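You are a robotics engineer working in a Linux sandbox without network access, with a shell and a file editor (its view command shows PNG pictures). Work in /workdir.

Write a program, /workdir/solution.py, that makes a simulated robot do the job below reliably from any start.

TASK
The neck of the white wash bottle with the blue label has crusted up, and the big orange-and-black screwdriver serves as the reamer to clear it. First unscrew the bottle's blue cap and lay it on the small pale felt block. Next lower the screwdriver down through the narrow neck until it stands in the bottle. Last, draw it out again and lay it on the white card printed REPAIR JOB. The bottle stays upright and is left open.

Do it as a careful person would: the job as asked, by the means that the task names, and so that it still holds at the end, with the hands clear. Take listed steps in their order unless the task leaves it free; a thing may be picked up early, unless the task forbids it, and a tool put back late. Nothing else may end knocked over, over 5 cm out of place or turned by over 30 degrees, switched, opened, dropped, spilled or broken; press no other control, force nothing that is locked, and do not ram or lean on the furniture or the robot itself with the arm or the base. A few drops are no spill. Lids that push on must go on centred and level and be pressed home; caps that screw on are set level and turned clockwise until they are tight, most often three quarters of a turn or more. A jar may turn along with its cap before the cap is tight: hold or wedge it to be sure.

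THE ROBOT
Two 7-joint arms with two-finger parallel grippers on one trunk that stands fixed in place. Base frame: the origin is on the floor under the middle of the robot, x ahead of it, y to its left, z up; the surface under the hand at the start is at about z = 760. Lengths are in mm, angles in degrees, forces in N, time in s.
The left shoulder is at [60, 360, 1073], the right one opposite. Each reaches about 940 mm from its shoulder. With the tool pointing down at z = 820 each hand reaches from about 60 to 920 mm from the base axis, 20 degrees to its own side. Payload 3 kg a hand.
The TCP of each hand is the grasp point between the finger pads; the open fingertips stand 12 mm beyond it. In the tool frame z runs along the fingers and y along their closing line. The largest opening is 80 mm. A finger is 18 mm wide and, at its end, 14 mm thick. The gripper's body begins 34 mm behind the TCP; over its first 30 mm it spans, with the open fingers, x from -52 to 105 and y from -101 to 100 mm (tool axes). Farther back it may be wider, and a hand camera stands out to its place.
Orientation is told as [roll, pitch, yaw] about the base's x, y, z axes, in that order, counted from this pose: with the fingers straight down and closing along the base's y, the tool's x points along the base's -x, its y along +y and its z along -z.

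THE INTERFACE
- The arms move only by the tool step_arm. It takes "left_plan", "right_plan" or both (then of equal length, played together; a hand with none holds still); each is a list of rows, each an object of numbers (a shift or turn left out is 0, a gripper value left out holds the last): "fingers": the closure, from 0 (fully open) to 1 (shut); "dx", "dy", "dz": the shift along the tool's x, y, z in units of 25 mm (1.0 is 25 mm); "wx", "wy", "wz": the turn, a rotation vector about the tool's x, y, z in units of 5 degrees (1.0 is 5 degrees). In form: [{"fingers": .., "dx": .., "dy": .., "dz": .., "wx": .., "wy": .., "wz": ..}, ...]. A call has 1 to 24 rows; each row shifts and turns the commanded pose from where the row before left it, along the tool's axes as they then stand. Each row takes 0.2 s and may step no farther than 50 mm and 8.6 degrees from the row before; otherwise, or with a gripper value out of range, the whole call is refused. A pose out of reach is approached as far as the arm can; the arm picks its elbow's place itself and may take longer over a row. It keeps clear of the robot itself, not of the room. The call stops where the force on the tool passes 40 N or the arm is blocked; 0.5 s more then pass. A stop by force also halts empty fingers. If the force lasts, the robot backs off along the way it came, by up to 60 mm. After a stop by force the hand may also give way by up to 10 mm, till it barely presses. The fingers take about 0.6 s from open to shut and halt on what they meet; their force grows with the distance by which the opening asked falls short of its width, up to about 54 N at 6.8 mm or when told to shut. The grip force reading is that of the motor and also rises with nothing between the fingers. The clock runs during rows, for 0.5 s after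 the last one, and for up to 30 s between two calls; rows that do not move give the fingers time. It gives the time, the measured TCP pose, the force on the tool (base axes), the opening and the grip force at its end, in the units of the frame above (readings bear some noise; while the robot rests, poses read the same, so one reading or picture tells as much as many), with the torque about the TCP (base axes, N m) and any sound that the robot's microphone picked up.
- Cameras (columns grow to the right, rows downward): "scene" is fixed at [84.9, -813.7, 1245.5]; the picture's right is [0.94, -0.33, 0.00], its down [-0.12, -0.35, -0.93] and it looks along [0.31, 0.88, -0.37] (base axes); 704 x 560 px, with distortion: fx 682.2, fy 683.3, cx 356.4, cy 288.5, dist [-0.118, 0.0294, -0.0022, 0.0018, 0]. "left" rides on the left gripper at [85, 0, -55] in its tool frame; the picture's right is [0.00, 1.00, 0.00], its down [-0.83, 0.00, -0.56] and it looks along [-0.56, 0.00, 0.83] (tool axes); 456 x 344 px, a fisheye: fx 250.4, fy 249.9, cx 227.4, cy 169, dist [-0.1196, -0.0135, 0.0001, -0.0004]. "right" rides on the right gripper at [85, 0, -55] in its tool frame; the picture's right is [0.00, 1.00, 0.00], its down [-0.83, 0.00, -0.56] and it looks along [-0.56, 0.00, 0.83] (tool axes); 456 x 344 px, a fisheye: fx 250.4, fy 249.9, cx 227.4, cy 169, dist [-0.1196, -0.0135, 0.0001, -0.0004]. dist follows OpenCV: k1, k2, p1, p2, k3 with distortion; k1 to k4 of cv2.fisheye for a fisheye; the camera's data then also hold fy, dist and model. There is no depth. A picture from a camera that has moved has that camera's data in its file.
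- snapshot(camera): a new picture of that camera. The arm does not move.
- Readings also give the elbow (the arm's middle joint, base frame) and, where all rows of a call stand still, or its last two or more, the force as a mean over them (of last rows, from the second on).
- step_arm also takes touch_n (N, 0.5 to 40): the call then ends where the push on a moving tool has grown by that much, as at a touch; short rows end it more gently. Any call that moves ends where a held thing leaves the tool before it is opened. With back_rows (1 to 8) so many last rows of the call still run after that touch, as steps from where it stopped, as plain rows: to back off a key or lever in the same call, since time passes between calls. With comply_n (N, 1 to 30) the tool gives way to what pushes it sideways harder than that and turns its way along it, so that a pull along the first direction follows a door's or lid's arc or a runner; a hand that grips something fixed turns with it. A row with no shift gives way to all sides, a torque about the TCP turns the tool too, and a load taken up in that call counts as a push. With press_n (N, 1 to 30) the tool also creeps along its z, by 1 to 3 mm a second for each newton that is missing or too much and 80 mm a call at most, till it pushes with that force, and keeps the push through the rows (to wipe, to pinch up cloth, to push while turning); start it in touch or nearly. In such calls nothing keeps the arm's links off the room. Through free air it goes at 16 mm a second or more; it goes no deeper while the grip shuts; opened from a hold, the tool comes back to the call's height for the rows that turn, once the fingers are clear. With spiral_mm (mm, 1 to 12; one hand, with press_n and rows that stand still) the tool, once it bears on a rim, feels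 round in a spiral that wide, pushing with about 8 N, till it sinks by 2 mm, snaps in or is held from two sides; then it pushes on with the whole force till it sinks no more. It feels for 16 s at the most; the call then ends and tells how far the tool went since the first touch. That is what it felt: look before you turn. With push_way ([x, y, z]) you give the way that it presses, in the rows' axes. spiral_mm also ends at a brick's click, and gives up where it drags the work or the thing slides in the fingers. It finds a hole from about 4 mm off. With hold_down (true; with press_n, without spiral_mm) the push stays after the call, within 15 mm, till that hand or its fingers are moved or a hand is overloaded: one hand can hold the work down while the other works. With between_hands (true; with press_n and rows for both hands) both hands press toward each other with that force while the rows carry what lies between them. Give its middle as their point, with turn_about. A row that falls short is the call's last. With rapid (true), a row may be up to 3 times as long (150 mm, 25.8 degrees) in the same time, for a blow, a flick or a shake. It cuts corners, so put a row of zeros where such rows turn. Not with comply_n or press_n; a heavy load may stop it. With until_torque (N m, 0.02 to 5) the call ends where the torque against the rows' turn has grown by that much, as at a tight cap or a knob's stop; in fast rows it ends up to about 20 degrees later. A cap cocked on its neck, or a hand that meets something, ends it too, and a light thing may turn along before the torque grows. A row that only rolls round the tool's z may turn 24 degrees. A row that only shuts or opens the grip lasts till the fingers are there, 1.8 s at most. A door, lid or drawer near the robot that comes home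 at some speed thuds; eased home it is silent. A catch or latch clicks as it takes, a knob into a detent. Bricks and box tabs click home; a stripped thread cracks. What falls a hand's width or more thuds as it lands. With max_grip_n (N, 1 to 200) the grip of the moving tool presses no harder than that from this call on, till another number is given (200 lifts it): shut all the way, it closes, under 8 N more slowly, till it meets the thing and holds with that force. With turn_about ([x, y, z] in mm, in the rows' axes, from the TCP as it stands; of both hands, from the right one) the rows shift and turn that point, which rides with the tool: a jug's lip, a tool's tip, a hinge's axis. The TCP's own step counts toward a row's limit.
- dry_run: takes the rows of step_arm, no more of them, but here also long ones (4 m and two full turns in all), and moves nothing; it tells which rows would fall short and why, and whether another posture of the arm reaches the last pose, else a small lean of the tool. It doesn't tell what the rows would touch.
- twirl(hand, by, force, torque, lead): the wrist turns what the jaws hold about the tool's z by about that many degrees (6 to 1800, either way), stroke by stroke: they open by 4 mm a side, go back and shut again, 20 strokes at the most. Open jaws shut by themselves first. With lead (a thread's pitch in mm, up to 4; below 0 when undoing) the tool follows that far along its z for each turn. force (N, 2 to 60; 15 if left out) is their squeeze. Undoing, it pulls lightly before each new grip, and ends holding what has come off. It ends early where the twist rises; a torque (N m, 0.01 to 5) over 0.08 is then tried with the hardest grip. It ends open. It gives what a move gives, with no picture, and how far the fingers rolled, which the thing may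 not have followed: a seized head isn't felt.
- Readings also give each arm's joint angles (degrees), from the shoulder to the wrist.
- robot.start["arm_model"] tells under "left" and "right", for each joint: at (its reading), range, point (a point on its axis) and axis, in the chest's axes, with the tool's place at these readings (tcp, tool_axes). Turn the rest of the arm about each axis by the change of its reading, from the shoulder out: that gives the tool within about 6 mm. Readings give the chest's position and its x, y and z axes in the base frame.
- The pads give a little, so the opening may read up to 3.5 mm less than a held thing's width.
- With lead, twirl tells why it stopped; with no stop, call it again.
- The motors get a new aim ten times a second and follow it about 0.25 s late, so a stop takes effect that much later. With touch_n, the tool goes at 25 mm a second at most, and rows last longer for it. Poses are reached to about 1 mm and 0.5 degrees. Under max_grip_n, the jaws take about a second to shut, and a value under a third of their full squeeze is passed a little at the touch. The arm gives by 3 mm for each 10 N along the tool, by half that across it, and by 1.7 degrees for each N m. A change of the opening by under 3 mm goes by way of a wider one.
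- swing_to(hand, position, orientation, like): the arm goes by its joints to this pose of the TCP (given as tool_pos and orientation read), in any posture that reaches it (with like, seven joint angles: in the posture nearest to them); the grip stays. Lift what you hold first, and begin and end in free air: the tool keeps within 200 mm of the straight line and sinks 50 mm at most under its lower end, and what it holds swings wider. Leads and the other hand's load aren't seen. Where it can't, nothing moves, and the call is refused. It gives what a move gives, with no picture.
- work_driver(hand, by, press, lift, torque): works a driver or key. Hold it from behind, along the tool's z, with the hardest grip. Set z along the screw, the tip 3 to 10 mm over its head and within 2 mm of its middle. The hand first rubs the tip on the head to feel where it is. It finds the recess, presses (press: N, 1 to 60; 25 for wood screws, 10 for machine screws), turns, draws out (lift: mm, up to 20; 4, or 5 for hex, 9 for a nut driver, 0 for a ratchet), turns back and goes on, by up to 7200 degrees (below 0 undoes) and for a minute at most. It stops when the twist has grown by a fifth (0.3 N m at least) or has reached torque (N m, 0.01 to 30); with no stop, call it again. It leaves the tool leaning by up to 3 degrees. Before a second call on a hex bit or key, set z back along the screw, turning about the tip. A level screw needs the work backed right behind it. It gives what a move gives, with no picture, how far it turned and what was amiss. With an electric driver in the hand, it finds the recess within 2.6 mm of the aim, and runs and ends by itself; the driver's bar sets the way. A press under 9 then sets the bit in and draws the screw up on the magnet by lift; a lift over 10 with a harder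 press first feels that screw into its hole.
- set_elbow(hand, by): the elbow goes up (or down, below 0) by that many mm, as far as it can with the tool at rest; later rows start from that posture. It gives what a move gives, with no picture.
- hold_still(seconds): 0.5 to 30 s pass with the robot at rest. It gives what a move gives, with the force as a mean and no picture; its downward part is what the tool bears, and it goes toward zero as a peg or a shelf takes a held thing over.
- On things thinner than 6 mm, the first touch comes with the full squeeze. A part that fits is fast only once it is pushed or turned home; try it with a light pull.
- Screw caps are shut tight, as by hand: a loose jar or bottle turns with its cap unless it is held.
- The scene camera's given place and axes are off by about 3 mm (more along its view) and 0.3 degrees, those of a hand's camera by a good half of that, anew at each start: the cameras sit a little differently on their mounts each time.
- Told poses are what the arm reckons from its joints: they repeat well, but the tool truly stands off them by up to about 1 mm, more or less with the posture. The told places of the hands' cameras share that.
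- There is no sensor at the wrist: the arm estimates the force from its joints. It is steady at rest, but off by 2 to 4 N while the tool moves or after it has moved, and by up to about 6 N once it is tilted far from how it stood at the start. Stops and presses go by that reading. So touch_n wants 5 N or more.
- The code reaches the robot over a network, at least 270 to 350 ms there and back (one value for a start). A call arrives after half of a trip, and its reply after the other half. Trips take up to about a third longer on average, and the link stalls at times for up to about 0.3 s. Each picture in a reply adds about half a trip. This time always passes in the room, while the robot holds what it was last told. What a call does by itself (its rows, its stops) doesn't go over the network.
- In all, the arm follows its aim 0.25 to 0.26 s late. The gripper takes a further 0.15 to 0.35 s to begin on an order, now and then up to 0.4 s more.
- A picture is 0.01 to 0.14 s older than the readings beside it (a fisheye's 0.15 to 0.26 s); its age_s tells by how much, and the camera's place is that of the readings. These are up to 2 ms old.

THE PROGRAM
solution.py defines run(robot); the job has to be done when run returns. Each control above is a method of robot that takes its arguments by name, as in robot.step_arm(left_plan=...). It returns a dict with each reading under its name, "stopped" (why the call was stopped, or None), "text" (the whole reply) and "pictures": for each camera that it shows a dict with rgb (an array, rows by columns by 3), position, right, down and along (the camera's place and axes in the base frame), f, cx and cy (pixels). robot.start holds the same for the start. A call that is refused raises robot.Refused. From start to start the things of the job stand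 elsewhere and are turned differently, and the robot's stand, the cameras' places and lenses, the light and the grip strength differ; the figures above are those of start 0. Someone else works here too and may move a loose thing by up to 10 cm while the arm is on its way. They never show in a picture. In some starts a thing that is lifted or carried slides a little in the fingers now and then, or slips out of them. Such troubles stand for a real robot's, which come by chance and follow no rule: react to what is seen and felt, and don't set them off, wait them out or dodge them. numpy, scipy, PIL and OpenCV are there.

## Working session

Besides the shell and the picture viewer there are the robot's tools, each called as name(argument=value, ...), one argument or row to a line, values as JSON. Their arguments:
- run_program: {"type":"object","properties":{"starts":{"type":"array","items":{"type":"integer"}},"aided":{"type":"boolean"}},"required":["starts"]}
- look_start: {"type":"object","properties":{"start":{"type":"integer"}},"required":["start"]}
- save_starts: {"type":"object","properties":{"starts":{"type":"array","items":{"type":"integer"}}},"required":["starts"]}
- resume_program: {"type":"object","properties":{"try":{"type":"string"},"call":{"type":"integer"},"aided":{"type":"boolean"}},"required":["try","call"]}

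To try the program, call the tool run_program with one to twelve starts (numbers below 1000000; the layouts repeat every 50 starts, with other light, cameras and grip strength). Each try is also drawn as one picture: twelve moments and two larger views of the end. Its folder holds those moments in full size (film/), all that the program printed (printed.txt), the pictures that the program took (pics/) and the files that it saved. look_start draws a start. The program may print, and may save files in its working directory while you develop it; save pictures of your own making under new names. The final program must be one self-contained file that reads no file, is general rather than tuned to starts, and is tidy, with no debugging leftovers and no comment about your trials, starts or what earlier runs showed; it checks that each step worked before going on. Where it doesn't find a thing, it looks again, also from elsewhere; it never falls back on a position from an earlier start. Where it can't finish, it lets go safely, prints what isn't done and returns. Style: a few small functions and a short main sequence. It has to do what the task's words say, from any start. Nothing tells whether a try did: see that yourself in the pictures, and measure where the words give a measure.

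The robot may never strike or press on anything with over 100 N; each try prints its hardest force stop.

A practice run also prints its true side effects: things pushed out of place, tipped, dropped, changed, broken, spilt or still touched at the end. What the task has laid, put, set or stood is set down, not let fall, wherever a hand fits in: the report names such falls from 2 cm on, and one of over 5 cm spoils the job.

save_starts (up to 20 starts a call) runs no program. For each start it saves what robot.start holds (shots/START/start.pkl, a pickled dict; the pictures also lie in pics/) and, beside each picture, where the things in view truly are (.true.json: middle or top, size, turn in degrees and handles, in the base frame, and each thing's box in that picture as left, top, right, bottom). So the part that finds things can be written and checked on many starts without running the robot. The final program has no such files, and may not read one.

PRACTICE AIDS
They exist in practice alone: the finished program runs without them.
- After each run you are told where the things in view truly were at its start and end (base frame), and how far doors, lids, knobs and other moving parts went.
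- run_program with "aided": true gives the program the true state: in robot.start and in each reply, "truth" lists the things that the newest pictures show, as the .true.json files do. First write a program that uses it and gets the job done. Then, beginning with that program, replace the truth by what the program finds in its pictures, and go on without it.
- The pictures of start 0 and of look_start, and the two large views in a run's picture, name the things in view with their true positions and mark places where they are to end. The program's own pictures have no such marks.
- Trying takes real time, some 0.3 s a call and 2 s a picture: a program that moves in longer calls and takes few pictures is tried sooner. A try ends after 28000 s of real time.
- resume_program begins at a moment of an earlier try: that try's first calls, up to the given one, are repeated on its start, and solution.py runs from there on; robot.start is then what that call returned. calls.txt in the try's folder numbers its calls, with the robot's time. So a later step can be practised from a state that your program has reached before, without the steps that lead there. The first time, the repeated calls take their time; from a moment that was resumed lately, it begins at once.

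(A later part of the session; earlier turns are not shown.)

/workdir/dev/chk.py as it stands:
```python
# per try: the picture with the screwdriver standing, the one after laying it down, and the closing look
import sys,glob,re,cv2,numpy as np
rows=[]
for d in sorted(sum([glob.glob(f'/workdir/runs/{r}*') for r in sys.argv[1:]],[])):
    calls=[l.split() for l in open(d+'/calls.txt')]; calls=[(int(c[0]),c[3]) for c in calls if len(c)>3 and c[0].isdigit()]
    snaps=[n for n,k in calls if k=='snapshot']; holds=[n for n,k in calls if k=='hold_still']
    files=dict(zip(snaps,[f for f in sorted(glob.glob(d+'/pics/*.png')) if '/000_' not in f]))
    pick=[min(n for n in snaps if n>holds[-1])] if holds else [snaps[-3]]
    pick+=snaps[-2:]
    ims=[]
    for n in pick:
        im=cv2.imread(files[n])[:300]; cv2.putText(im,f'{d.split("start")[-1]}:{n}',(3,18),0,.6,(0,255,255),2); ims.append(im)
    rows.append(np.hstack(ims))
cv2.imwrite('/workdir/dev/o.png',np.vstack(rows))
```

run_program(
  starts=[177,178,179,180,181,182,183,184,185,186,187,188],
  aided=false,
)

```text
start 177: the program ran to its end; ended at 373 s after 178 calls; force stops 0; side effects: none; picture: runs/040_start177/film.png
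truly, at the start (base frame, mm): board wash bottle middle [435.0, -121.0, 839.0], turned -3.0 degrees; felt polishing block middle [409.0, 141.0, 772.0], turned -30.0 degrees; cross screwdriver middle [363.0, 32.0, 775.0], turned 166.0 degrees; wash bottle top [435.0, -121.0, 764.0], turned -3.0 degrees; index card middle [335.0, -170.0, 761.0], turned 90.0 degrees; ultrasonic bath lid middle [579.0, 20.0, 883.0], turned to -0.0 degrees (shut 0.0, open 105.0); blue bottle cap middle [435.0, -121.0, 913.0], turned -3.0 degrees; curing box lid middle [580.0, 290.0, 836.0], turned to -0.0 degrees (shut 0.0, open 105.0); steel ultrasonic bath middle [580.0, 20.0, 820.0], turned 90.0 degrees; steel ultrasonic bath plug middle [823.0, 20.0, 860.0], turned -90.0 degrees; screen heater key middle [504.0, -280.0, 788.0], slid to -0.0 (shut 0.0, open 2.0); ultrasonic bath key middle [526.0, -10.0, 787.0], slid to -0.0 (shut 0.0, open 2.0); white UV curing box plug middle [823.0, 290.0, 860.0], turned -90.0 degrees; white UV curing box middle [580.0, 290.0, 794.0], turned 90.0 degrees; blue screen heater middle [580.0, -250.0, 800.0], turned 90.0 degrees; curing box key middle [516.0, 260.0, 785.0], slid to -0.0 (shut 0.0, open 2.0)
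truly, at the end (base frame, mm): board wash bottle middle [435.0, -124.0, 839.0], turned -3.0 degrees; felt polishing block middle [409.0, 142.0, 772.0], turned -30.0 degrees; cross screwdriver middle [344.0, -152.0, 778.0], turned 61.0 degrees; wash bottle top [435.0, -124.0, 764.0], turned -3.0 degrees; index card middle [335.0, -170.0, 761.0], turned 90.0 degrees; mics drawer middle [727.0, -493.0, 944.0], slid to 0.0 (shut 0.0, open 95.0); ports drawer middle [727.0, -576.0, 944.0], slid to 0.0 (shut 0.0, open 95.0)
truly, parts that move: ultrasonic bath lid turns from 0 (shut) to 105 (open) degrees: -0 at the start, -0 to -0 on the way, -0 at the end; curing box lid turns from 0 (shut) to 105 (open) degrees: -0 at the start, -0 to -0 on the way, -0 at the end; screen heater key slides from 0 (shut) to 2 (open) mm: -0 at the start, -0 to -0 on the way, -0 at the end; ultrasonic bath key slides from 0 (shut) to 2 (open) mm: -0 at the start, -0 to -0 on the way, -0 at the end; curing box key slides from 0 (shut) to 2 (open) mm: -0 at the start, -0 to -0 on the way, -0 at the end; mics drawer slides from 0 (shut) to 95 (open) mm: 0 at the start, 0 to 0 on the way, 0 at the end; battery charger key slides from 0 (shut) to 2 (open) mm: -0 at the start, -0 to -0 on the way, -0 at the end; ports drawer slides from 0 (shut) to 95 (open) mm: 0 at the start, 0 to 0 on the way, 0 at the end
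While trying to stand the screwdriver in the bottle: the left hand did not get its grip.
While trying to stand the screwdriver in the bottle: the driver slipped out of the left hand.
While trying to stand the screwdriver in the bottle: the driver slipped out of the left hand.
Done.

start 178: the program ran to its end; ended at 319 s after 137 calls; force stops 0; side effects: none; picture: runs/040_start178/film.png
truly, at the start (base frame, mm): board wash bottle middle [295.0, 17.0, 839.0], turned -119.0 degrees; felt polishing block middle [244.0, 395.0, 772.0], turned 6.0 degrees; cross screwdriver middle [322.0, 123.0, 775.0], turned 20.0 degrees; wash bottle top [295.0, 17.0, 764.0], turned -119.0 degrees; index card middle [285.0, -120.0, 761.0], turned 90.0 degrees; blue screen heater plug middle [773.0, -200.0, 860.0], turned -90.0 degrees; blue screen heater middle [530.0, -200.0, 800.0], turned 90.0 degrees; mics drawer middle [677.0, -443.0, 944.0], slid to 0.0 (shut 0.0, open 95.0); blue screen heater cord middle [699.0, -191.0, 775.0]; screen heater key middle [454.0, -230.0, 788.0], slid to -0.0 (shut 0.0, open 2.0); curing box lid middle [530.0, 340.0, 836.0], turned to -0.0 degrees (shut 0.0, open 105.0); ultrasonic bath lid middle [529.0, 70.0, 883.0], turned to -0.0 degrees (shut 0.0, open 105.0); cameras drawer middle [677.0, -443.0, 866.0], slid to 0.0 (shut 0.0, open 95.0); grey spares cabinet middle [682.0, -485.0, 880.0], turned 90.0 degrees; ports drawer middle [677.0, -526.0, 944.0], slid to 0.0 (shut 0.0, open 95.0); white UV curing box middle [530.0, 340.0, 794.0], turned 90.0 degrees
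truly, at the end (base frame, mm): board wash bottle middle [296.0, 18.0, 839.0], turned -116.0 degrees; felt polishing block middle [244.0, 395.0, 772.0], turned 6.0 degrees; cross screwdriver middle [299.0, -107.0, 774.0], turned 57.0 degrees; wash bottle top [296.0, 18.0, 764.0], turned -116.0 degrees; index card middle [285.0, -120.0, 761.0], turned 90.0 degrees; mics drawer middle [677.0, -443.0, 944.0], slid to 0.0 (shut 0.0, open 95.0); ports drawer middle [677.0, -526.0, 944.0], slid to 0.0 (shut 0.0, open 95.0)
truly, parts that move: mics drawer slides from 0 (shut) to 95 (open) mm: 0 at the start, 0 to 0 on the way, 0 at the end; screen heater key slides from 0 (shut) to 2 (open) mm: -0 at the start, -0 to -0 on the way, -0 at the end; curing box lid turns from 0 (shut) to 105 (open) degrees: -0 at the start, -0 to -0 on the way, -0 at the end; ultrasonic bath lid turns from 0 (shut) to 105 (open) degrees: -0 at the start, -0 to -0 on the way, -0 at the end; cameras drawer slides from 0 (shut) to 95 (open) mm: 0 at the start, 0 to 0 on the way, 0 at the end; ports drawer slides from 0 (shut) to 95 (open) mm: 0 at the start, 0 to 0 on the way, 0 at the end; curing box key slides from 0 (shut) to 2 (open) mm: -0 at the start, -0 to -0 on the way, -0 at the end; battery charger key slides from 0 (shut) to 2 (open) mm: -0 at the start, -0 to -0 on the way, -0 at the end
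While trying to unscrew the cap and lay it on the felt block: the right hand fell short: out of reach.
While trying to unscrew the cap and lay it on the felt block: the arms cannot get past each other.
Done.

start 179: the program ran to its end; ended at 254 s after 106 calls; force stops 0; side effects: none; picture: runs/040_start179/film.png
truly, at the start (base frame, mm): board wash bottle middle [318.0, -49.0, 839.0], turned 4.0 degrees; felt polishing block middle [323.0, 94.0, 772.0], turned 81.0 degrees; cross screwdriver middle [420.0, 150.0, 775.0], turned 90.0 degrees; wash bottle top [318.0, -49.0, 764.0], turned 4.0 degrees; index card middle [310.0, -272.0, 761.0], turned 87.0 degrees; blue bottle cap middle [318.0, -49.0, 913.0], turned 4.0 degrees; blue screen heater middle [580.0, -200.0, 800.0], turned 90.0 degrees; mics drawer middle [727.0, -443.0, 944.0], slid to 0.0 (shut 0.0, open 95.0); cracked screen middle [415.0, -230.0, 768.0], turned 94.0 degrees; red broken phone middle [415.0, -230.0, 763.0], turned 94.0 degrees; cameras drawer middle [727.0, -443.0, 866.0], slid to 0.0 (shut 0.0, open 95.0); ports drawer middle [727.0, -526.0, 944.0], slid to 0.0 (shut 0.0, open 95.0); ultrasonic bath lid middle [579.0, 70.0, 883.0], turned to -0.0 degrees (shut 0.0, open 105.0); grey spares cabinet middle [732.0, -485.0, 880.0], turned 90.0 degrees; blue screen heater plug middle [823.0, -200.0, 860.0], turned -90.0 degrees; blue screen heater cord middle [749.0, -191.0, 775.0]
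truly, at the end (base frame, mm): board wash bottle middle [320.0, -49.0, 839.0], turned 2.0 degrees; felt polishing block middle [322.0, 95.0, 772.0], turned 81.0 degrees; cross screwdriver middle [313.0, -252.0, 778.0], turned 88.0 degrees; wash bottle top [320.0, -49.0, 764.0], turned 2.0 degrees; index card middle [310.0, -272.0, 761.0], turned 87.0 degrees; mics drawer middle [727.0, -443.0, 944.0], slid to 0.0 (shut 0.0, open 95.0); ports drawer middle [727.0, -526.0, 944.0], slid to 0.0 (shut 0.0, open 95.0)
truly, parts that move: mics drawer slides from 0 (shut) to 95 (open) mm: 0 at the start, 0 to 0 on the way, 0 at the end; cameras drawer slides from 0 (shut) to 95 (open) mm: 0 at the start, 0 to 0 on the way, 0 at the end; ports drawer slides from 0 (shut) to 95 (open) mm: 0 at the start, 0 to 0 on the way, 0 at the end; ultrasonic bath lid turns from 0 (shut) to 105 (open) degrees: -0 at the start, -0 to -0 on the way, -0 at the end; curing box lid turns from 0 (shut) to 105 (open) degrees: -0 at the start, -0 to -0 on the way, -0 at the end; curing box key slides from 0 (shut) to 2 (open) mm: -0 at the start, -0 to -0 on the way, -0 at the end; battery charger key slides from 0 (shut) to 2 (open) mm: -0 at the start, -0 to -0 on the way, -0 at the end; ultrasonic bath key slides from 0 (shut) to 2 (open) mm: -0 at the start, -0 to -0 on the way, -0 at the end
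Done.

start 180: the program ran to its end; ended at 218 s after 103 calls; force stops 0; side effects: none; picture: runs/040_start180/film.png
truly, at the start (base frame, mm): board wash bottle middle [338.0, 64.0, 839.0], turned 138.0 degrees; felt polishing block middle [322.0, 325.0, 772.0], turned -58.0 degrees; cross screwdriver middle [420.0, 150.0, 775.0], turned 90.0 degrees; wash bottle top [338.0, 64.0, 764.0], turned 138.0 degrees; index card middle [415.0, -57.0, 761.0], turned 169.0 degrees; curing box lid middle [580.0, 340.0, 836.0], turned to -0.0 degrees (shut 0.0, open 105.0); white UV curing box middle [580.0, 340.0, 794.0], turned 90.0 degrees; blue screen heater middle [580.0, -200.0, 800.0], turned 90.0 degrees; curing box key middle [516.0, 310.0, 785.0], slid to -0.0 (shut 0.0, open 2.0); ultrasonic bath lid middle [579.0, 70.0, 883.0], turned to -0.0 degrees (shut 0.0, open 105.0); blue screen heater plug middle [823.0, -200.0, 860.0], turned -90.0 degrees; mics drawer middle [727.0, -443.0, 944.0], slid to 0.0 (shut 0.0, open 95.0); white UV curing box plug middle [823.0, 340.0, 860.0], turned -90.0 degrees; screen heater key middle [504.0, -230.0, 788.0], slid to -0.0 (shut 0.0, open 2.0); clear glass guard middle [425.0, 350.0, 769.0], turned 87.0 degrees; gold phone middle [425.0, 350.0, 764.0], turned 87.0 degrees
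truly, at the end (base frame, mm): board wash bottle middle [339.0, 63.0, 839.0], turned 139.0 degrees; felt polishing block middle [322.0, 325.0, 772.0], turned -58.0 degrees; cross screwdriver middle [436.0, -46.0, 775.0], turned -6.0 degrees; wash bottle top [339.0, 63.0, 764.0], turned 139.0 degrees; index card middle [415.0, -57.0, 761.0], turned 169.0 degrees; mics drawer middle [727.0, -443.0, 944.0], slid to 0.0 (shut 0.0, open 95.0); ports drawer middle [727.0, -526.0, 944.0], slid to 0.0 (shut 0.0, open 95.0)
truly, parts that move: curing box lid turns from 0 (shut) to 105 (open) degrees: -0 at the start, -0 to -0 on the way, -0 at the end; curing box key slides from 0 (shut) to 2 (open) mm: -0 at the start, -0 to -0 on the way, -0 at the end; ultrasonic bath lid turns from 0 (shut) to 105 (open) degrees: -0 at the start, -0 to -0 on the way, -0 at the end; mics drawer slides from 0 (shut) to 95 (open) mm: 0 at the start, 0 to 0 on the way, 0 at the end; screen heater key slides from 0 (shut) to 2 (open) mm: -0 at the start, -0 to -0 on the way, -0 at the end; ultrasonic bath key slides from 0 (shut) to 2 (open) mm: -0 at the start, -0 to -0 on the way, -0 at the end; ports drawer slides from 0 (shut) to 95 (open) mm: 0 at the start, 0 to 0 on the way, 0 at the end; battery charger key slides from 0 (shut) to 2 (open) mm: -0 at the start, -0 to -0 on the way, -0 at the end
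Done.

start 181: the program ran to its end; ended at 277 s after 121 calls; force stops 0; side effects: none; picture: runs/040_start181/film.png
truly, at the start (base frame, mm): board wash bottle middle [265.0, 94.0, 839.0], turned 37.0 degrees; felt polishing block middle [240.0, -19.0, 772.0], turned -104.0 degrees; cross screwdriver middle [374.0, 63.0, 775.0], turned 102.0 degrees; wash bottle top [265.0, 94.0, 764.0], turned 37.0 degrees; index card middle [285.0, -120.0, 761.0], turned 90.0 degrees; curing box lid middle [530.0, 340.0, 836.0], turned to -0.0 degrees (shut 0.0, open 105.0); ultrasonic bath lid middle [529.0, 70.0, 883.0], turned to -0.0 degrees (shut 0.0, open 105.0); white UV curing box middle [530.0, 340.0, 794.0], turned 90.0 degrees; curing box key middle [466.0, 310.0, 785.0], slid to -0.0 (shut 0.0, open 2.0); blue screen heater middle [530.0, -200.0, 800.0], turned 90.0 degrees; screen heater key middle [453.0, -230.0, 788.0], slid to -0.0 (shut 0.0, open 2.0); white UV curing box plug middle [773.0, 340.0, 860.0], turned -90.0 degrees; blue bottle cap middle [265.0, 94.0, 913.0], turned 37.0 degrees; clear glass guard middle [375.0, 350.0, 769.0], turned 87.0 degrees; gold phone middle [375.0, 350.0, 764.0], turned 87.0 degrees; steel ultrasonic bath middle [530.0, 70.0, 820.0], turned 90.0 degrees
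truly, at the end (base frame, mm): board wash bottle middle [265.0, 94.0, 839.0], turned 37.0 degrees; felt polishing block middle [240.0, -19.0, 772.0], turned -104.0 degrees; cross screwdriver middle [289.0, -136.0, 775.0], turned -87.0 degrees; wash bottle top [265.0, 94.0, 764.0], turned 37.0 degrees; index card middle [285.0, -120.0, 761.0], turned 90.0 degrees; mics drawer middle [677.0, -444.0, 944.0], slid to 0.0 (shut 0.0, open 95.0); ports drawer middle [677.0, -527.0, 944.0], slid to 0.0 (shut 0.0, open 95.0)
truly, parts that move: curing box lid turns from 0 (shut) to 105 (open) degrees: -0 at the start, -0 to -0 on the way, -0 at the end; ultrasonic bath lid turns from 0 (shut) to 105 (open) degrees: -0 at the start, -0 to -0 on the way, -0 at the end; curing box key slides from 0 (shut) to 2 (open) mm: -0 at the start, -0 to -0 on the way, -0 at the end; screen heater key slides from 0 (shut) to 2 (open) mm: -0 at the start, -0 to -0 on the way, -0 at the end; ultrasonic bath key slides from 0 (shut) to 2 (open) mm: -0 at the start, -0 to -0 on the way, -0 at the end; mics drawer slides from 0 (shut) to 95 (open) mm: 0 at the start, 0 to 0 on the way, 0 at the end; ports drawer slides from 0 (shut) to 95 (open) mm: 0 at the start, 0 to 0 on the way, 0 at the end; battery charger key slides from 0 (shut) to 2 (open) mm: -0 at the start, -0 to -0 on the way, -0 at the end
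While trying to stand the screwdriver in the bottle: there is no clear way for the right arm.
While trying to stand the screwdriver in the bottle: there is no clear way for the right arm.
Done.

start 182: the program ran to its end; ended at 225 s after 102 calls; force stops 0; side effects: none; picture: runs/040_start182/film.png
truly, at the start (base frame, mm): board wash bottle middle [298.0, 136.0, 839.0], turned -8.0 degrees; felt polishing block middle [306.0, 431.0, 772.0], turned -104.0 degrees; cross screwdriver middle [416.0, 133.0, 775.0], turned -111.0 degrees; wash bottle top [298.0, 136.0, 764.0], turned -8.0 degrees; index card middle [320.0, -130.0, 761.0], turned 87.0 degrees; ultrasonic bath lid middle [579.0, 120.0, 883.0], turned to -0.0 degrees (shut 0.0, open 105.0); curing box lid middle [580.0, 390.0, 836.0], turned to -0.0 degrees (shut 0.0, open 105.0); curing box key middle [516.0, 360.0, 785.0], slid to -0.0 (shut 0.0, open 2.0); blue screen heater middle [580.0, -150.0, 800.0], turned 90.0 degrees; blue bottle cap middle [298.0, 136.0, 913.0], turned -9.0 degrees; clear glass guard middle [425.0, 400.0, 769.0], turned 87.0 degrees; gold phone middle [425.0, 400.0, 764.0], turned 87.0 degrees; white UV curing box middle [580.0, 390.0, 794.0], turned 90.0 degrees; ultrasonic bath key middle [526.0, 90.0, 787.0], slid to -0.0 (shut 0.0, open 2.0); steel ultrasonic bath middle [580.0, 120.0, 820.0], turned 90.0 degrees; screen heater key middle [503.0, -180.0, 788.0], slid to -0.0 (shut 0.0, open 2.0)
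truly, at the end (base frame, mm): board wash bottle middle [299.0, 135.0, 839.0], turned -7.0 degrees; felt polishing block middle [306.0, 431.0, 772.0], turned -104.0 degrees; cross screwdriver middle [332.0, -114.0, 774.0], turned 84.0 degrees; wash bottle top [299.0, 135.0, 764.0], turned -7.0 degrees; index card middle [320.0, -130.0, 761.0], turned 87.0 degrees; ports drawer middle [727.0, -477.0, 944.0], slid to 0.0 (shut 0.0, open 95.0); mics drawer middle [727.0, -394.0, 944.0], slid to 0.0 (shut 0.0, open 95.0)
truly, parts that move: ultrasonic bath lid turns from 0 (shut) to 105 (open) degrees: -0 at the start, -0 to -0 on the way, -0 at the end; curing box lid turns from 0 (shut) to 105 (open) degrees: -0 at the start, -0 to -0 on the way, -0 at the end; curing box key slides from 0 (shut) to 2 (open) mm: -0 at the start, -0 to -0 on the way, -0 at the end; ultrasonic bath key slides from 0 (shut) to 2 (open) mm: -0 at the start, -0 to -0 on the way, -0 at the end; screen heater key slides from 0 (shut) to 2 (open) mm: -0 at the start, -0 to -0 on the way, -0 at the end; battery charger key slides from 0 (shut) to 2 (open) mm: -0 at the start, -0 to -0 on the way, -0 at the end; ports drawer slides from 0 (shut) to 95 (open) mm: 0 at the start, 0 to 0 on the way, 0 at the end; mics drawer slides from 0 (shut) to 95 (open) mm: 0 at the start, 0 to 0 on the way, 0 at the end
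Done.

start 183: the program ran to its end; ended at 249 s after 112 calls; force stops 0; side effects: none; picture: runs/040_start183/film.png
truly, at the start (base frame, mm): board wash bottle middle [347.0, -46.0, 839.0], turned 158.0 degrees; felt polishing block middle [355.0, 136.0, 772.0], turned -94.0 degrees; cross screwdriver middle [470.0, 200.0, 775.0], turned 90.0 degrees; wash bottle top [347.0, -46.0, 764.0], turned 158.0 degrees; index card middle [359.0, -160.0, 761.0], turned -80.0 degrees; ultrasonic bath lid middle [629.0, 120.0, 883.0], turned to -0.0 degrees (shut 0.0, open 105.0); blue bottle cap middle [347.0, -46.0, 913.0], turned 158.0 degrees; cracked screen middle [465.0, -180.0, 768.0], turned 94.0 degrees; red broken phone middle [465.0, -180.0, 763.0], turned 94.0 degrees; curing box lid middle [630.0, 390.0, 836.0], turned to -0.0 degrees (shut 0.0, open 105.0); blue screen heater middle [630.0, -150.0, 800.0], turned 90.0 degrees; steel ultrasonic bath middle [630.0, 120.0, 820.0], turned 90.0 degrees; steel ultrasonic bath plug middle [873.0, 120.0, 860.0], turned -90.0 degrees; mics drawer middle [777.0, -393.0, 944.0], slid to 0.0 (shut 0.0, open 95.0); curing box key middle [566.0, 360.0, 785.0], slid to -0.0 (shut 0.0, open 2.0); white UV curing box middle [630.0, 390.0, 794.0], turned 90.0 degrees
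truly, at the end (base frame, mm): board wash bottle middle [346.0, -46.0, 839.0], turned 158.0 degrees; felt polishing block middle [355.0, 136.0, 772.0], turned -94.0 degrees; cross screwdriver middle [366.0, -145.0, 777.0], turned 65.0 degrees; wash bottle top [346.0, -46.0, 764.0], turned 158.0 degrees; index card middle [359.0, -160.0, 761.0], turned -80.0 degrees; ports drawer middle [777.0, -476.0, 944.0], slid to 0.0 (shut 0.0, open 95.0)
truly, parts that move: ultrasonic bath lid turns from 0 (shut) to 105 (open) degrees: -0 at the start, -0 to -0 on the way, -0 at the end; curing box lid turns from 0 (shut) to 105 (open) degrees: -0 at the start, -0 to -0 on the way, -0 at the end; mics drawer slides from 0 (shut) to 95 (open) mm: 0 at the start, 0 to 0 on the way, 0 at the end; curing box key slides from 0 (shut) to 2 (open) mm: -0 at the start, -0 to -0 on the way, -0 at the end; ports drawer slides from 0 (shut) to 95 (open) mm: 0 at the start, 0 to 0 on the way, 0 at the end; battery charger key slides from 0 (shut) to 2 (open) mm: -0 at the start, -0 to -0 on the way, -0 at the end; ultrasonic bath key slides from 0 (shut) to 2 (open) mm: -0 at the start, -0 to -0 on the way, -0 at the end; screen heater key slides from 0 (shut) to 2 (open) mm: -0 at the start, -0 to -0 on the way, -0 at the end
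Done.

start 184: the program ran to its end; ended at 238 s after 105 calls; force stops 0; side effects: none; picture: runs/040_start184/film.png
truly, at the start (base frame, mm): board wash bottle middle [365.0, -5.0, 839.0], turned 176.0 degrees; felt polishing block middle [381.0, 416.0, 772.0], turned -15.0 degrees; cross screwdriver middle [437.0, 104.0, 775.0], turned -173.0 degrees; wash bottle top [365.0, -5.0, 764.0], turned 176.0 degrees; index card middle [385.0, -120.0, 761.0], turned 90.0 degrees; ultrasonic bath lid middle [629.0, 70.0, 883.0], turned to -0.0 degrees (shut 0.0, open 105.0); curing box lid middle [630.0, 340.0, 836.0], turned to -0.0 degrees (shut 0.0, open 105.0); screen heater key middle [554.0, -230.0, 788.0], slid to -0.0 (shut 0.0, open 2.0); blue screen heater middle [630.0, -200.0, 800.0], turned 90.0 degrees; blue bottle cap middle [365.0, -5.0, 913.0], turned 176.0 degrees; cracked screen middle [465.0, -230.0, 768.0], turned 94.0 degrees; steel ultrasonic bath middle [630.0, 70.0, 820.0], turned 90.0 degrees; red broken phone middle [465.0, -230.0, 763.0], turned 94.0 degrees; white UV curing box middle [630.0, 340.0, 794.0], turned 90.0 degrees; ultrasonic bath key middle [576.0, 40.0, 787.0], slid to -0.0 (shut 0.0, open 2.0); mics drawer middle [777.0, -443.0, 944.0], slid to 0.0 (shut 0.0, open 95.0)
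truly, at the end (base frame, mm): board wash bottle middle [364.0, -5.0, 839.0], turned 176.0 degrees; felt polishing block middle [381.0, 416.0, 772.0], turned -15.0 degrees; cross screwdriver middle [394.0, -104.0, 777.0], turned 55.0 degrees; wash bottle top [364.0, -5.0, 764.0], turned 176.0 degrees; index card middle [385.0, -120.0, 761.0], turned 90.0 degrees
truly, parts that move: ultrasonic bath lid turns from 0 (shut) to 105 (open) degrees: -0 at the start, -0 to -0 on the way, -0 at the end; curing box lid turns from 0 (shut) to 105 (open) degrees: -0 at the start, -0 to -0 on the way, -0 at the end; screen heater key slides from 0 (shut) to 2 (open) mm: -0 at the start, -0 to -0 on the way, -0 at the end; ultrasonic bath key slides from 0 (shut) to 2 (open) mm: -0 at the start, -0 to -0 on the way, -0 at the end; mics drawer slides from 0 (shut) to 95 (open) mm: 0 at the start, 0 to 0 on the way, 0 at the end; battery charger key slides from 0 (shut) to 2 (open) mm: -0 at the start, -0 to -0 on the way, -0 at the end; curing box key slides from 0 (shut) to 2 (open) mm: -0 at the start, -0 to -0 on the way, -0 at the end; cameras drawer slides from 0 (shut) to 95 (open) mm: 0 at the start, 0 to 0 on the way, 0 at the end
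Done.

start 185: the program ran to its end; ended at 264 s after 119 calls; force stops 0; side effects: none; picture: runs/040_start185/film.png
truly, at the start (base frame, mm): board wash bottle middle [356.0, 40.0, 839.0], turned -1.0 degrees; felt polishing block middle [341.0, 167.0, 772.0], turned 33.0 degrees; cross screwdriver middle [420.0, 100.0, 775.0], turned 90.0 degrees; wash bottle top [356.0, 40.0, 764.0], turned -1.0 degrees; index card middle [335.0, -170.0, 761.0], turned 90.0 degrees; curing box lid middle [580.0, 290.0, 836.0], turned to -0.0 degrees (shut 0.0, open 105.0); blue screen heater middle [580.0, -250.0, 800.0], turned 90.0 degrees; white UV curing box plug middle [823.0, 290.0, 860.0], turned -90.0 degrees; screen heater key middle [504.0, -280.0, 788.0], slid to -0.0 (shut 0.0, open 2.0); ultrasonic bath lid middle [579.0, 20.0, 883.0], turned to -0.0 degrees (shut 0.0, open 105.0); white UV curing box middle [580.0, 290.0, 794.0], turned 90.0 degrees; blue screen heater plug middle [823.0, -250.0, 860.0], turned -90.0 degrees; mics drawer middle [727.0, -493.0, 944.0], slid to 0.0 (shut 0.0, open 95.0); curing box key middle [516.0, 260.0, 785.0], slid to -0.0 (shut 0.0, open 2.0); blue screen heater cord middle [749.0, -241.0, 775.0]; white UV curing box cord middle [743.0, 299.0, 774.0]
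truly, at the end (base frame, mm): board wash bottle middle [356.0, 41.0, 839.0], turned -1.0 degrees; felt polishing block middle [341.0, 167.0, 772.0], turned 33.0 degrees; cross screwdriver middle [331.0, -188.0, 774.0], turned -93.0 degrees; wash bottle top [356.0, 41.0, 764.0], turned -1.0 degrees; index card middle [335.0, -170.0, 761.0], turned 90.0 degrees; mics drawer middle [727.0, -493.0, 944.0], slid to 0.0 (shut 0.0, open 95.0); ports drawer middle [727.0, -576.0, 944.0], slid to 0.0 (shut 0.0, open 95.0)
truly, parts that move: curing box lid turns from 0 (shut) to 105 (open) degrees: -0 at the start, -0 to -0 on the way, -0 at the end; screen heater key slides from 0 (shut) to 2 (open) mm: -0 at the start, -0 to -0 on the way, -0 at the end; ultrasonic bath lid turns from 0 (shut) to 105 (open) degrees: -0 at the start, -0 to -0 on the way, -0 at the end; mics drawer slides from 0 (shut) to 95 (open) mm: 0 at the start, 0 to 0 on the way, 0 at the end; curing box key slides from 0 (shut) to 2 (open) mm: -0 at the start, -0 to -0 on the way, -0 at the end; ultrasonic bath key slides from 0 (shut) to 2 (open) mm: -0 at the start, -0 to -0 on the way, -0 at the end; battery charger key slides from 0 (shut) to 2 (open) mm: -0 at the start, -0 to -0 on the way, -0 at the end; ports drawer slides from 0 (shut) to 95 (open) mm: 0 at the start, 0 to 0 on the way, 0 at the end
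Done.

start 186: the program ran to its end; ended at 261 s after 115 calls; force stops 0; side effects: none; picture: runs/040_start186/film.png
truly, at the start (base frame, mm): board wash bottle middle [434.0, -53.0, 839.0], turned 139.0 degrees; felt polishing block middle [294.0, 227.0, 772.0], turned 90.0 degrees; cross screwdriver middle [378.0, 72.0, 775.0], turned 167.0 degrees; wash bottle top [434.0, -53.0, 764.0], turned 139.0 degrees; index card middle [335.0, -120.0, 761.0], turned 90.0 degrees; ultrasonic bath lid middle [579.0, 70.0, 883.0], turned to -0.0 degrees (shut 0.0, open 105.0); mics drawer middle [727.0, -443.0, 944.0], slid to 0.0 (shut 0.0, open 95.0); blue bottle cap middle [434.0, -53.0, 913.0], turned 139.0 degrees; blue screen heater middle [580.0, -200.0, 800.0], turned 90.0 degrees; steel ultrasonic bath middle [580.0, 70.0, 820.0], turned 90.0 degrees; screen heater key middle [504.0, -230.0, 788.0], slid to -0.0 (shut 0.0, open 2.0); cameras drawer middle [727.0, -443.0, 866.0], slid to 0.0 (shut 0.0, open 95.0); blue screen heater plug middle [823.0, -200.0, 860.0], turned -90.0 degrees; ultrasonic bath key middle [526.0, 40.0, 787.0], slid to -0.0 (shut 0.0, open 2.0); ports drawer middle [727.0, -526.0, 944.0], slid to 0.0 (shut 0.0, open 95.0); grey spares cabinet middle [732.0, -485.0, 880.0], turned 90.0 degrees
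truly, at the end (base frame, mm): board wash bottle middle [435.0, -54.0, 839.0], turned 137.0 degrees; felt polishing block middle [294.0, 227.0, 772.0], turned 90.0 degrees; cross screwdriver middle [320.0, -135.0, 777.0], turned -105.0 degrees; wash bottle top [435.0, -54.0, 764.0], turned 137.0 degrees; index card middle [335.0, -120.0, 761.0], turned 90.0 degrees; mics drawer middle [727.0, -443.0, 944.0], slid to 0.0 (shut 0.0, open 95.0); ports drawer middle [727.0, -526.0, 944.0], slid to 0.0 (shut 0.0, open 95.0)
truly, parts that move: ultrasonic bath lid turns from 0 (shut) to 105 (open) degrees: -0 at the start, -0 to -0 on the way, -0 at the end; mics drawer slides from 0 (shut) to 95 (open) mm: 0 at the start, 0 to 0 on the way, 0 at the end; screen heater key slides from 0 (shut) to 2 (open) mm: -0 at the start, -0 to -0 on the way, -0 at the end; cameras drawer slides from 0 (shut) to 95 (open) mm: 0 at the start, 0 to 0 on the way, 0 at the end; ultrasonic bath key slides from 0 (shut) to 2 (open) mm: -0 at the start, -0 to -0 on the way, -0 at the end; ports drawer slides from 0 (shut) to 95 (open) mm: 0 at the start, 0 to 0 on the way, 0 at the end; curing box lid turns from 0 (shut) to 105 (open) degrees: -0 at the start, -0 to -0 on the way, -0 at the end; curing box key slides from 0 (shut) to 2 (open) mm: -0 at the start, -0 to -0 on the way, -0 at the end
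Done.

start 187: the program ran to its end; ended at 223 s after 104 calls; force stops 0; side effects: none; picture: runs/040_start187/film.png
truly, at the start (base frame, mm): board wash bottle middle [247.0, 61.0, 839.0], turned 176.0 degrees; felt polishing block middle [256.0, 210.0, 772.0], turned 51.0 degrees; cross screwdriver middle [370.0, 150.0, 775.0], turned 90.0 degrees; wash bottle top [247.0, 61.0, 764.0], turned 176.0 degrees; index card middle [311.0, -59.0, 761.0], turned -45.0 degrees; curing box lid middle [530.0, 340.0, 836.0], turned to -0.0 degrees (shut 0.0, open 105.0); white UV curing box middle [530.0, 340.0, 794.0], turned 90.0 degrees; ultrasonic bath lid middle [529.0, 70.0, 883.0], turned to -0.0 degrees (shut 0.0, open 105.0); clear glass guard middle [375.0, 350.0, 769.0], turned 87.0 degrees; gold phone middle [375.0, 350.0, 764.0], turned 87.0 degrees; white UV curing box plug middle [773.0, 340.0, 860.0], turned -90.0 degrees; blue screen heater middle [530.0, -200.0, 800.0], turned 90.0 degrees; blue screen heater plug middle [773.0, -200.0, 860.0], turned -90.0 degrees; battery charger key middle [483.0, 550.0, 782.0], slid to -0.0 (shut 0.0, open 2.0); white UV curing box cord middle [694.0, 349.0, 774.0]; steel ultrasonic bath middle [530.0, 70.0, 820.0], turned 90.0 degrees
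truly, at the end (base frame, mm): board wash bottle middle [246.0, 65.0, 839.0], turned -176.0 degrees; felt polishing block middle [256.0, 210.0, 772.0], turned 51.0 degrees; cross screwdriver middle [296.0, -55.0, 775.0], turned 137.0 degrees; wash bottle top [246.0, 65.0, 764.0], turned -176.0 degrees; index card middle [311.0, -59.0, 761.0], turned -45.0 degrees; mics drawer middle [677.0, -444.0, 944.0], slid to 0.0 (shut 0.0, open 95.0); ports drawer middle [677.0, -527.0, 944.0], slid to 0.0 (shut 0.0, open 95.0)
truly, parts that move: curing box lid turns from 0 (shut) to 105 (open) degrees: -0 at the start, -0 to -0 on the way, -0 at the end; ultrasonic bath lid turns from 0 (shut) to 105 (open) degrees: -0 at the start, -0 to -0 on the way, -0 at the end; battery charger key slides from 0 (shut) to 2 (open) mm: -0 at the start, -0 to -0 on the way, -0 at the end; mics drawer slides from 0 (shut) to 95 (open) mm: 0 at the start, 0 to 0 on the way, 0 at the end; ports drawer slides from 0 (shut) to 95 (open) mm: 0 at the start, 0 to 0 on the way, 0 at the end; ultrasonic bath key slides from 0 (shut) to 2 (open) mm: -0 at the start, -0 to -0 on the way, -0 at the end; curing box key slides from 0 (shut) to 2 (open) mm: -0 at the start, -0 to -0 on the way, -0 at the end; screen heater key slides from 0 (shut) to 2 (open) mm: -0 at the start, -0 to -0 on the way, -0 at the end
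Done.

start 188: the program ran to its end; ended at 223 s after 103 calls; force stops 0; side effects: none; picture: runs/040_start188/film.png
truly, at the start (base frame, mm): board wash bottle middle [305.0, 81.0, 839.0], turned -172.0 degrees; felt polishing block middle [309.0, -11.0, 772.0], turned 115.0 degrees; cross screwdriver middle [420.0, 100.0, 775.0], turned 90.0 degrees; wash bottle top [305.0, 81.0, 764.0], turned -172.0 degrees; index card middle [335.0, -170.0, 761.0], turned 90.0 degrees; curing box lid middle [580.0, 290.0, 836.0], turned to -0.0 degrees (shut 0.0, open 105.0); ultrasonic bath lid middle [579.0, 20.0, 883.0], turned to -0.0 degrees (shut 0.0, open 105.0); blue bottle cap middle [305.0, 81.0, 913.0], turned -172.0 degrees; mics drawer middle [727.0, -493.0, 944.0], slid to 0.0 (shut 0.0, open 95.0); white UV curing box middle [580.0, 290.0, 794.0], turned 90.0 degrees; blue screen heater plug middle [823.0, -250.0, 860.0], turned -90.0 degrees; blue screen heater middle [580.0, -250.0, 800.0], turned 90.0 degrees; clear glass guard middle [425.0, 300.0, 769.0], turned 87.0 degrees; gold phone middle [425.0, 300.0, 764.0], turned 87.0 degrees; steel ultrasonic bath middle [580.0, 20.0, 820.0], turned 90.0 degrees; cameras drawer middle [727.0, -493.0, 866.0], slid to 0.0 (shut 0.0, open 95.0)
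truly, at the end (base frame, mm): board wash bottle middle [305.0, 81.0, 839.0], turned -172.0 degrees; felt polishing block middle [309.0, -11.0, 772.0], turned 115.0 degrees; cross screwdriver middle [335.0, -188.0, 778.0], turned -91.0 degrees; wash bottle top [305.0, 81.0, 764.0], turned -172.0 degrees; index card middle [335.0, -170.0, 761.0], turned 90.0 degrees; mics drawer middle [727.0, -493.0, 944.0], slid to 0.0 (shut 0.0, open 95.0); ports drawer middle [727.0, -576.0, 944.0], slid to 0.0 (shut 0.0, open 95.0)
truly, parts that move: curing box lid turns from 0 (shut) to 105 (open) degrees: -0 at the start, -0 to -0 on the way, -0 at the end; ultrasonic bath lid turns from 0 (shut) to 105 (open) degrees: -0 at the start, -0 to -0 on the way, -0 at the end; mics drawer slides from 0 (shut) to 95 (open) mm: 0 at the start, 0 to 0 on the way, 0 at the end; cameras drawer slides from 0 (shut) to 95 (open) mm: 0 at the start, 0 to 0 on the way, 0 at the end; ports drawer slides from 0 (shut) to 95 (open) mm: 0 at the start, 0 to 0 on the way, 0 at the end; curing box key slides from 0 (shut) to 2 (open) mm: -0 at the start, -0 to -0 on the way, -0 at the end; battery charger key slides from 0 (shut) to 2 (open) mm: -0 at the start, -0 to -0 on the way, -0 at the end; ultrasonic bath key slides from 0 (shut) to 2 (open) mm: -0 at the start, -0 to -0 on the way, -0 at the end
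Done.
```

```bash
cd /workdir && python dev/chk.py 040_start177 040_start178 040_start179 040_start180 && cp dev/o.png dev/o1.png && python dev/chk.py 040_start181 040_start182 040_start183 040_start184 && cp dev/o.png dev/o2.png && python dev/chk.py 040_start185 040_start186 040_start187 040_start188 && cp dev/o.png dev/o3.png
```

```text
(no output)
```

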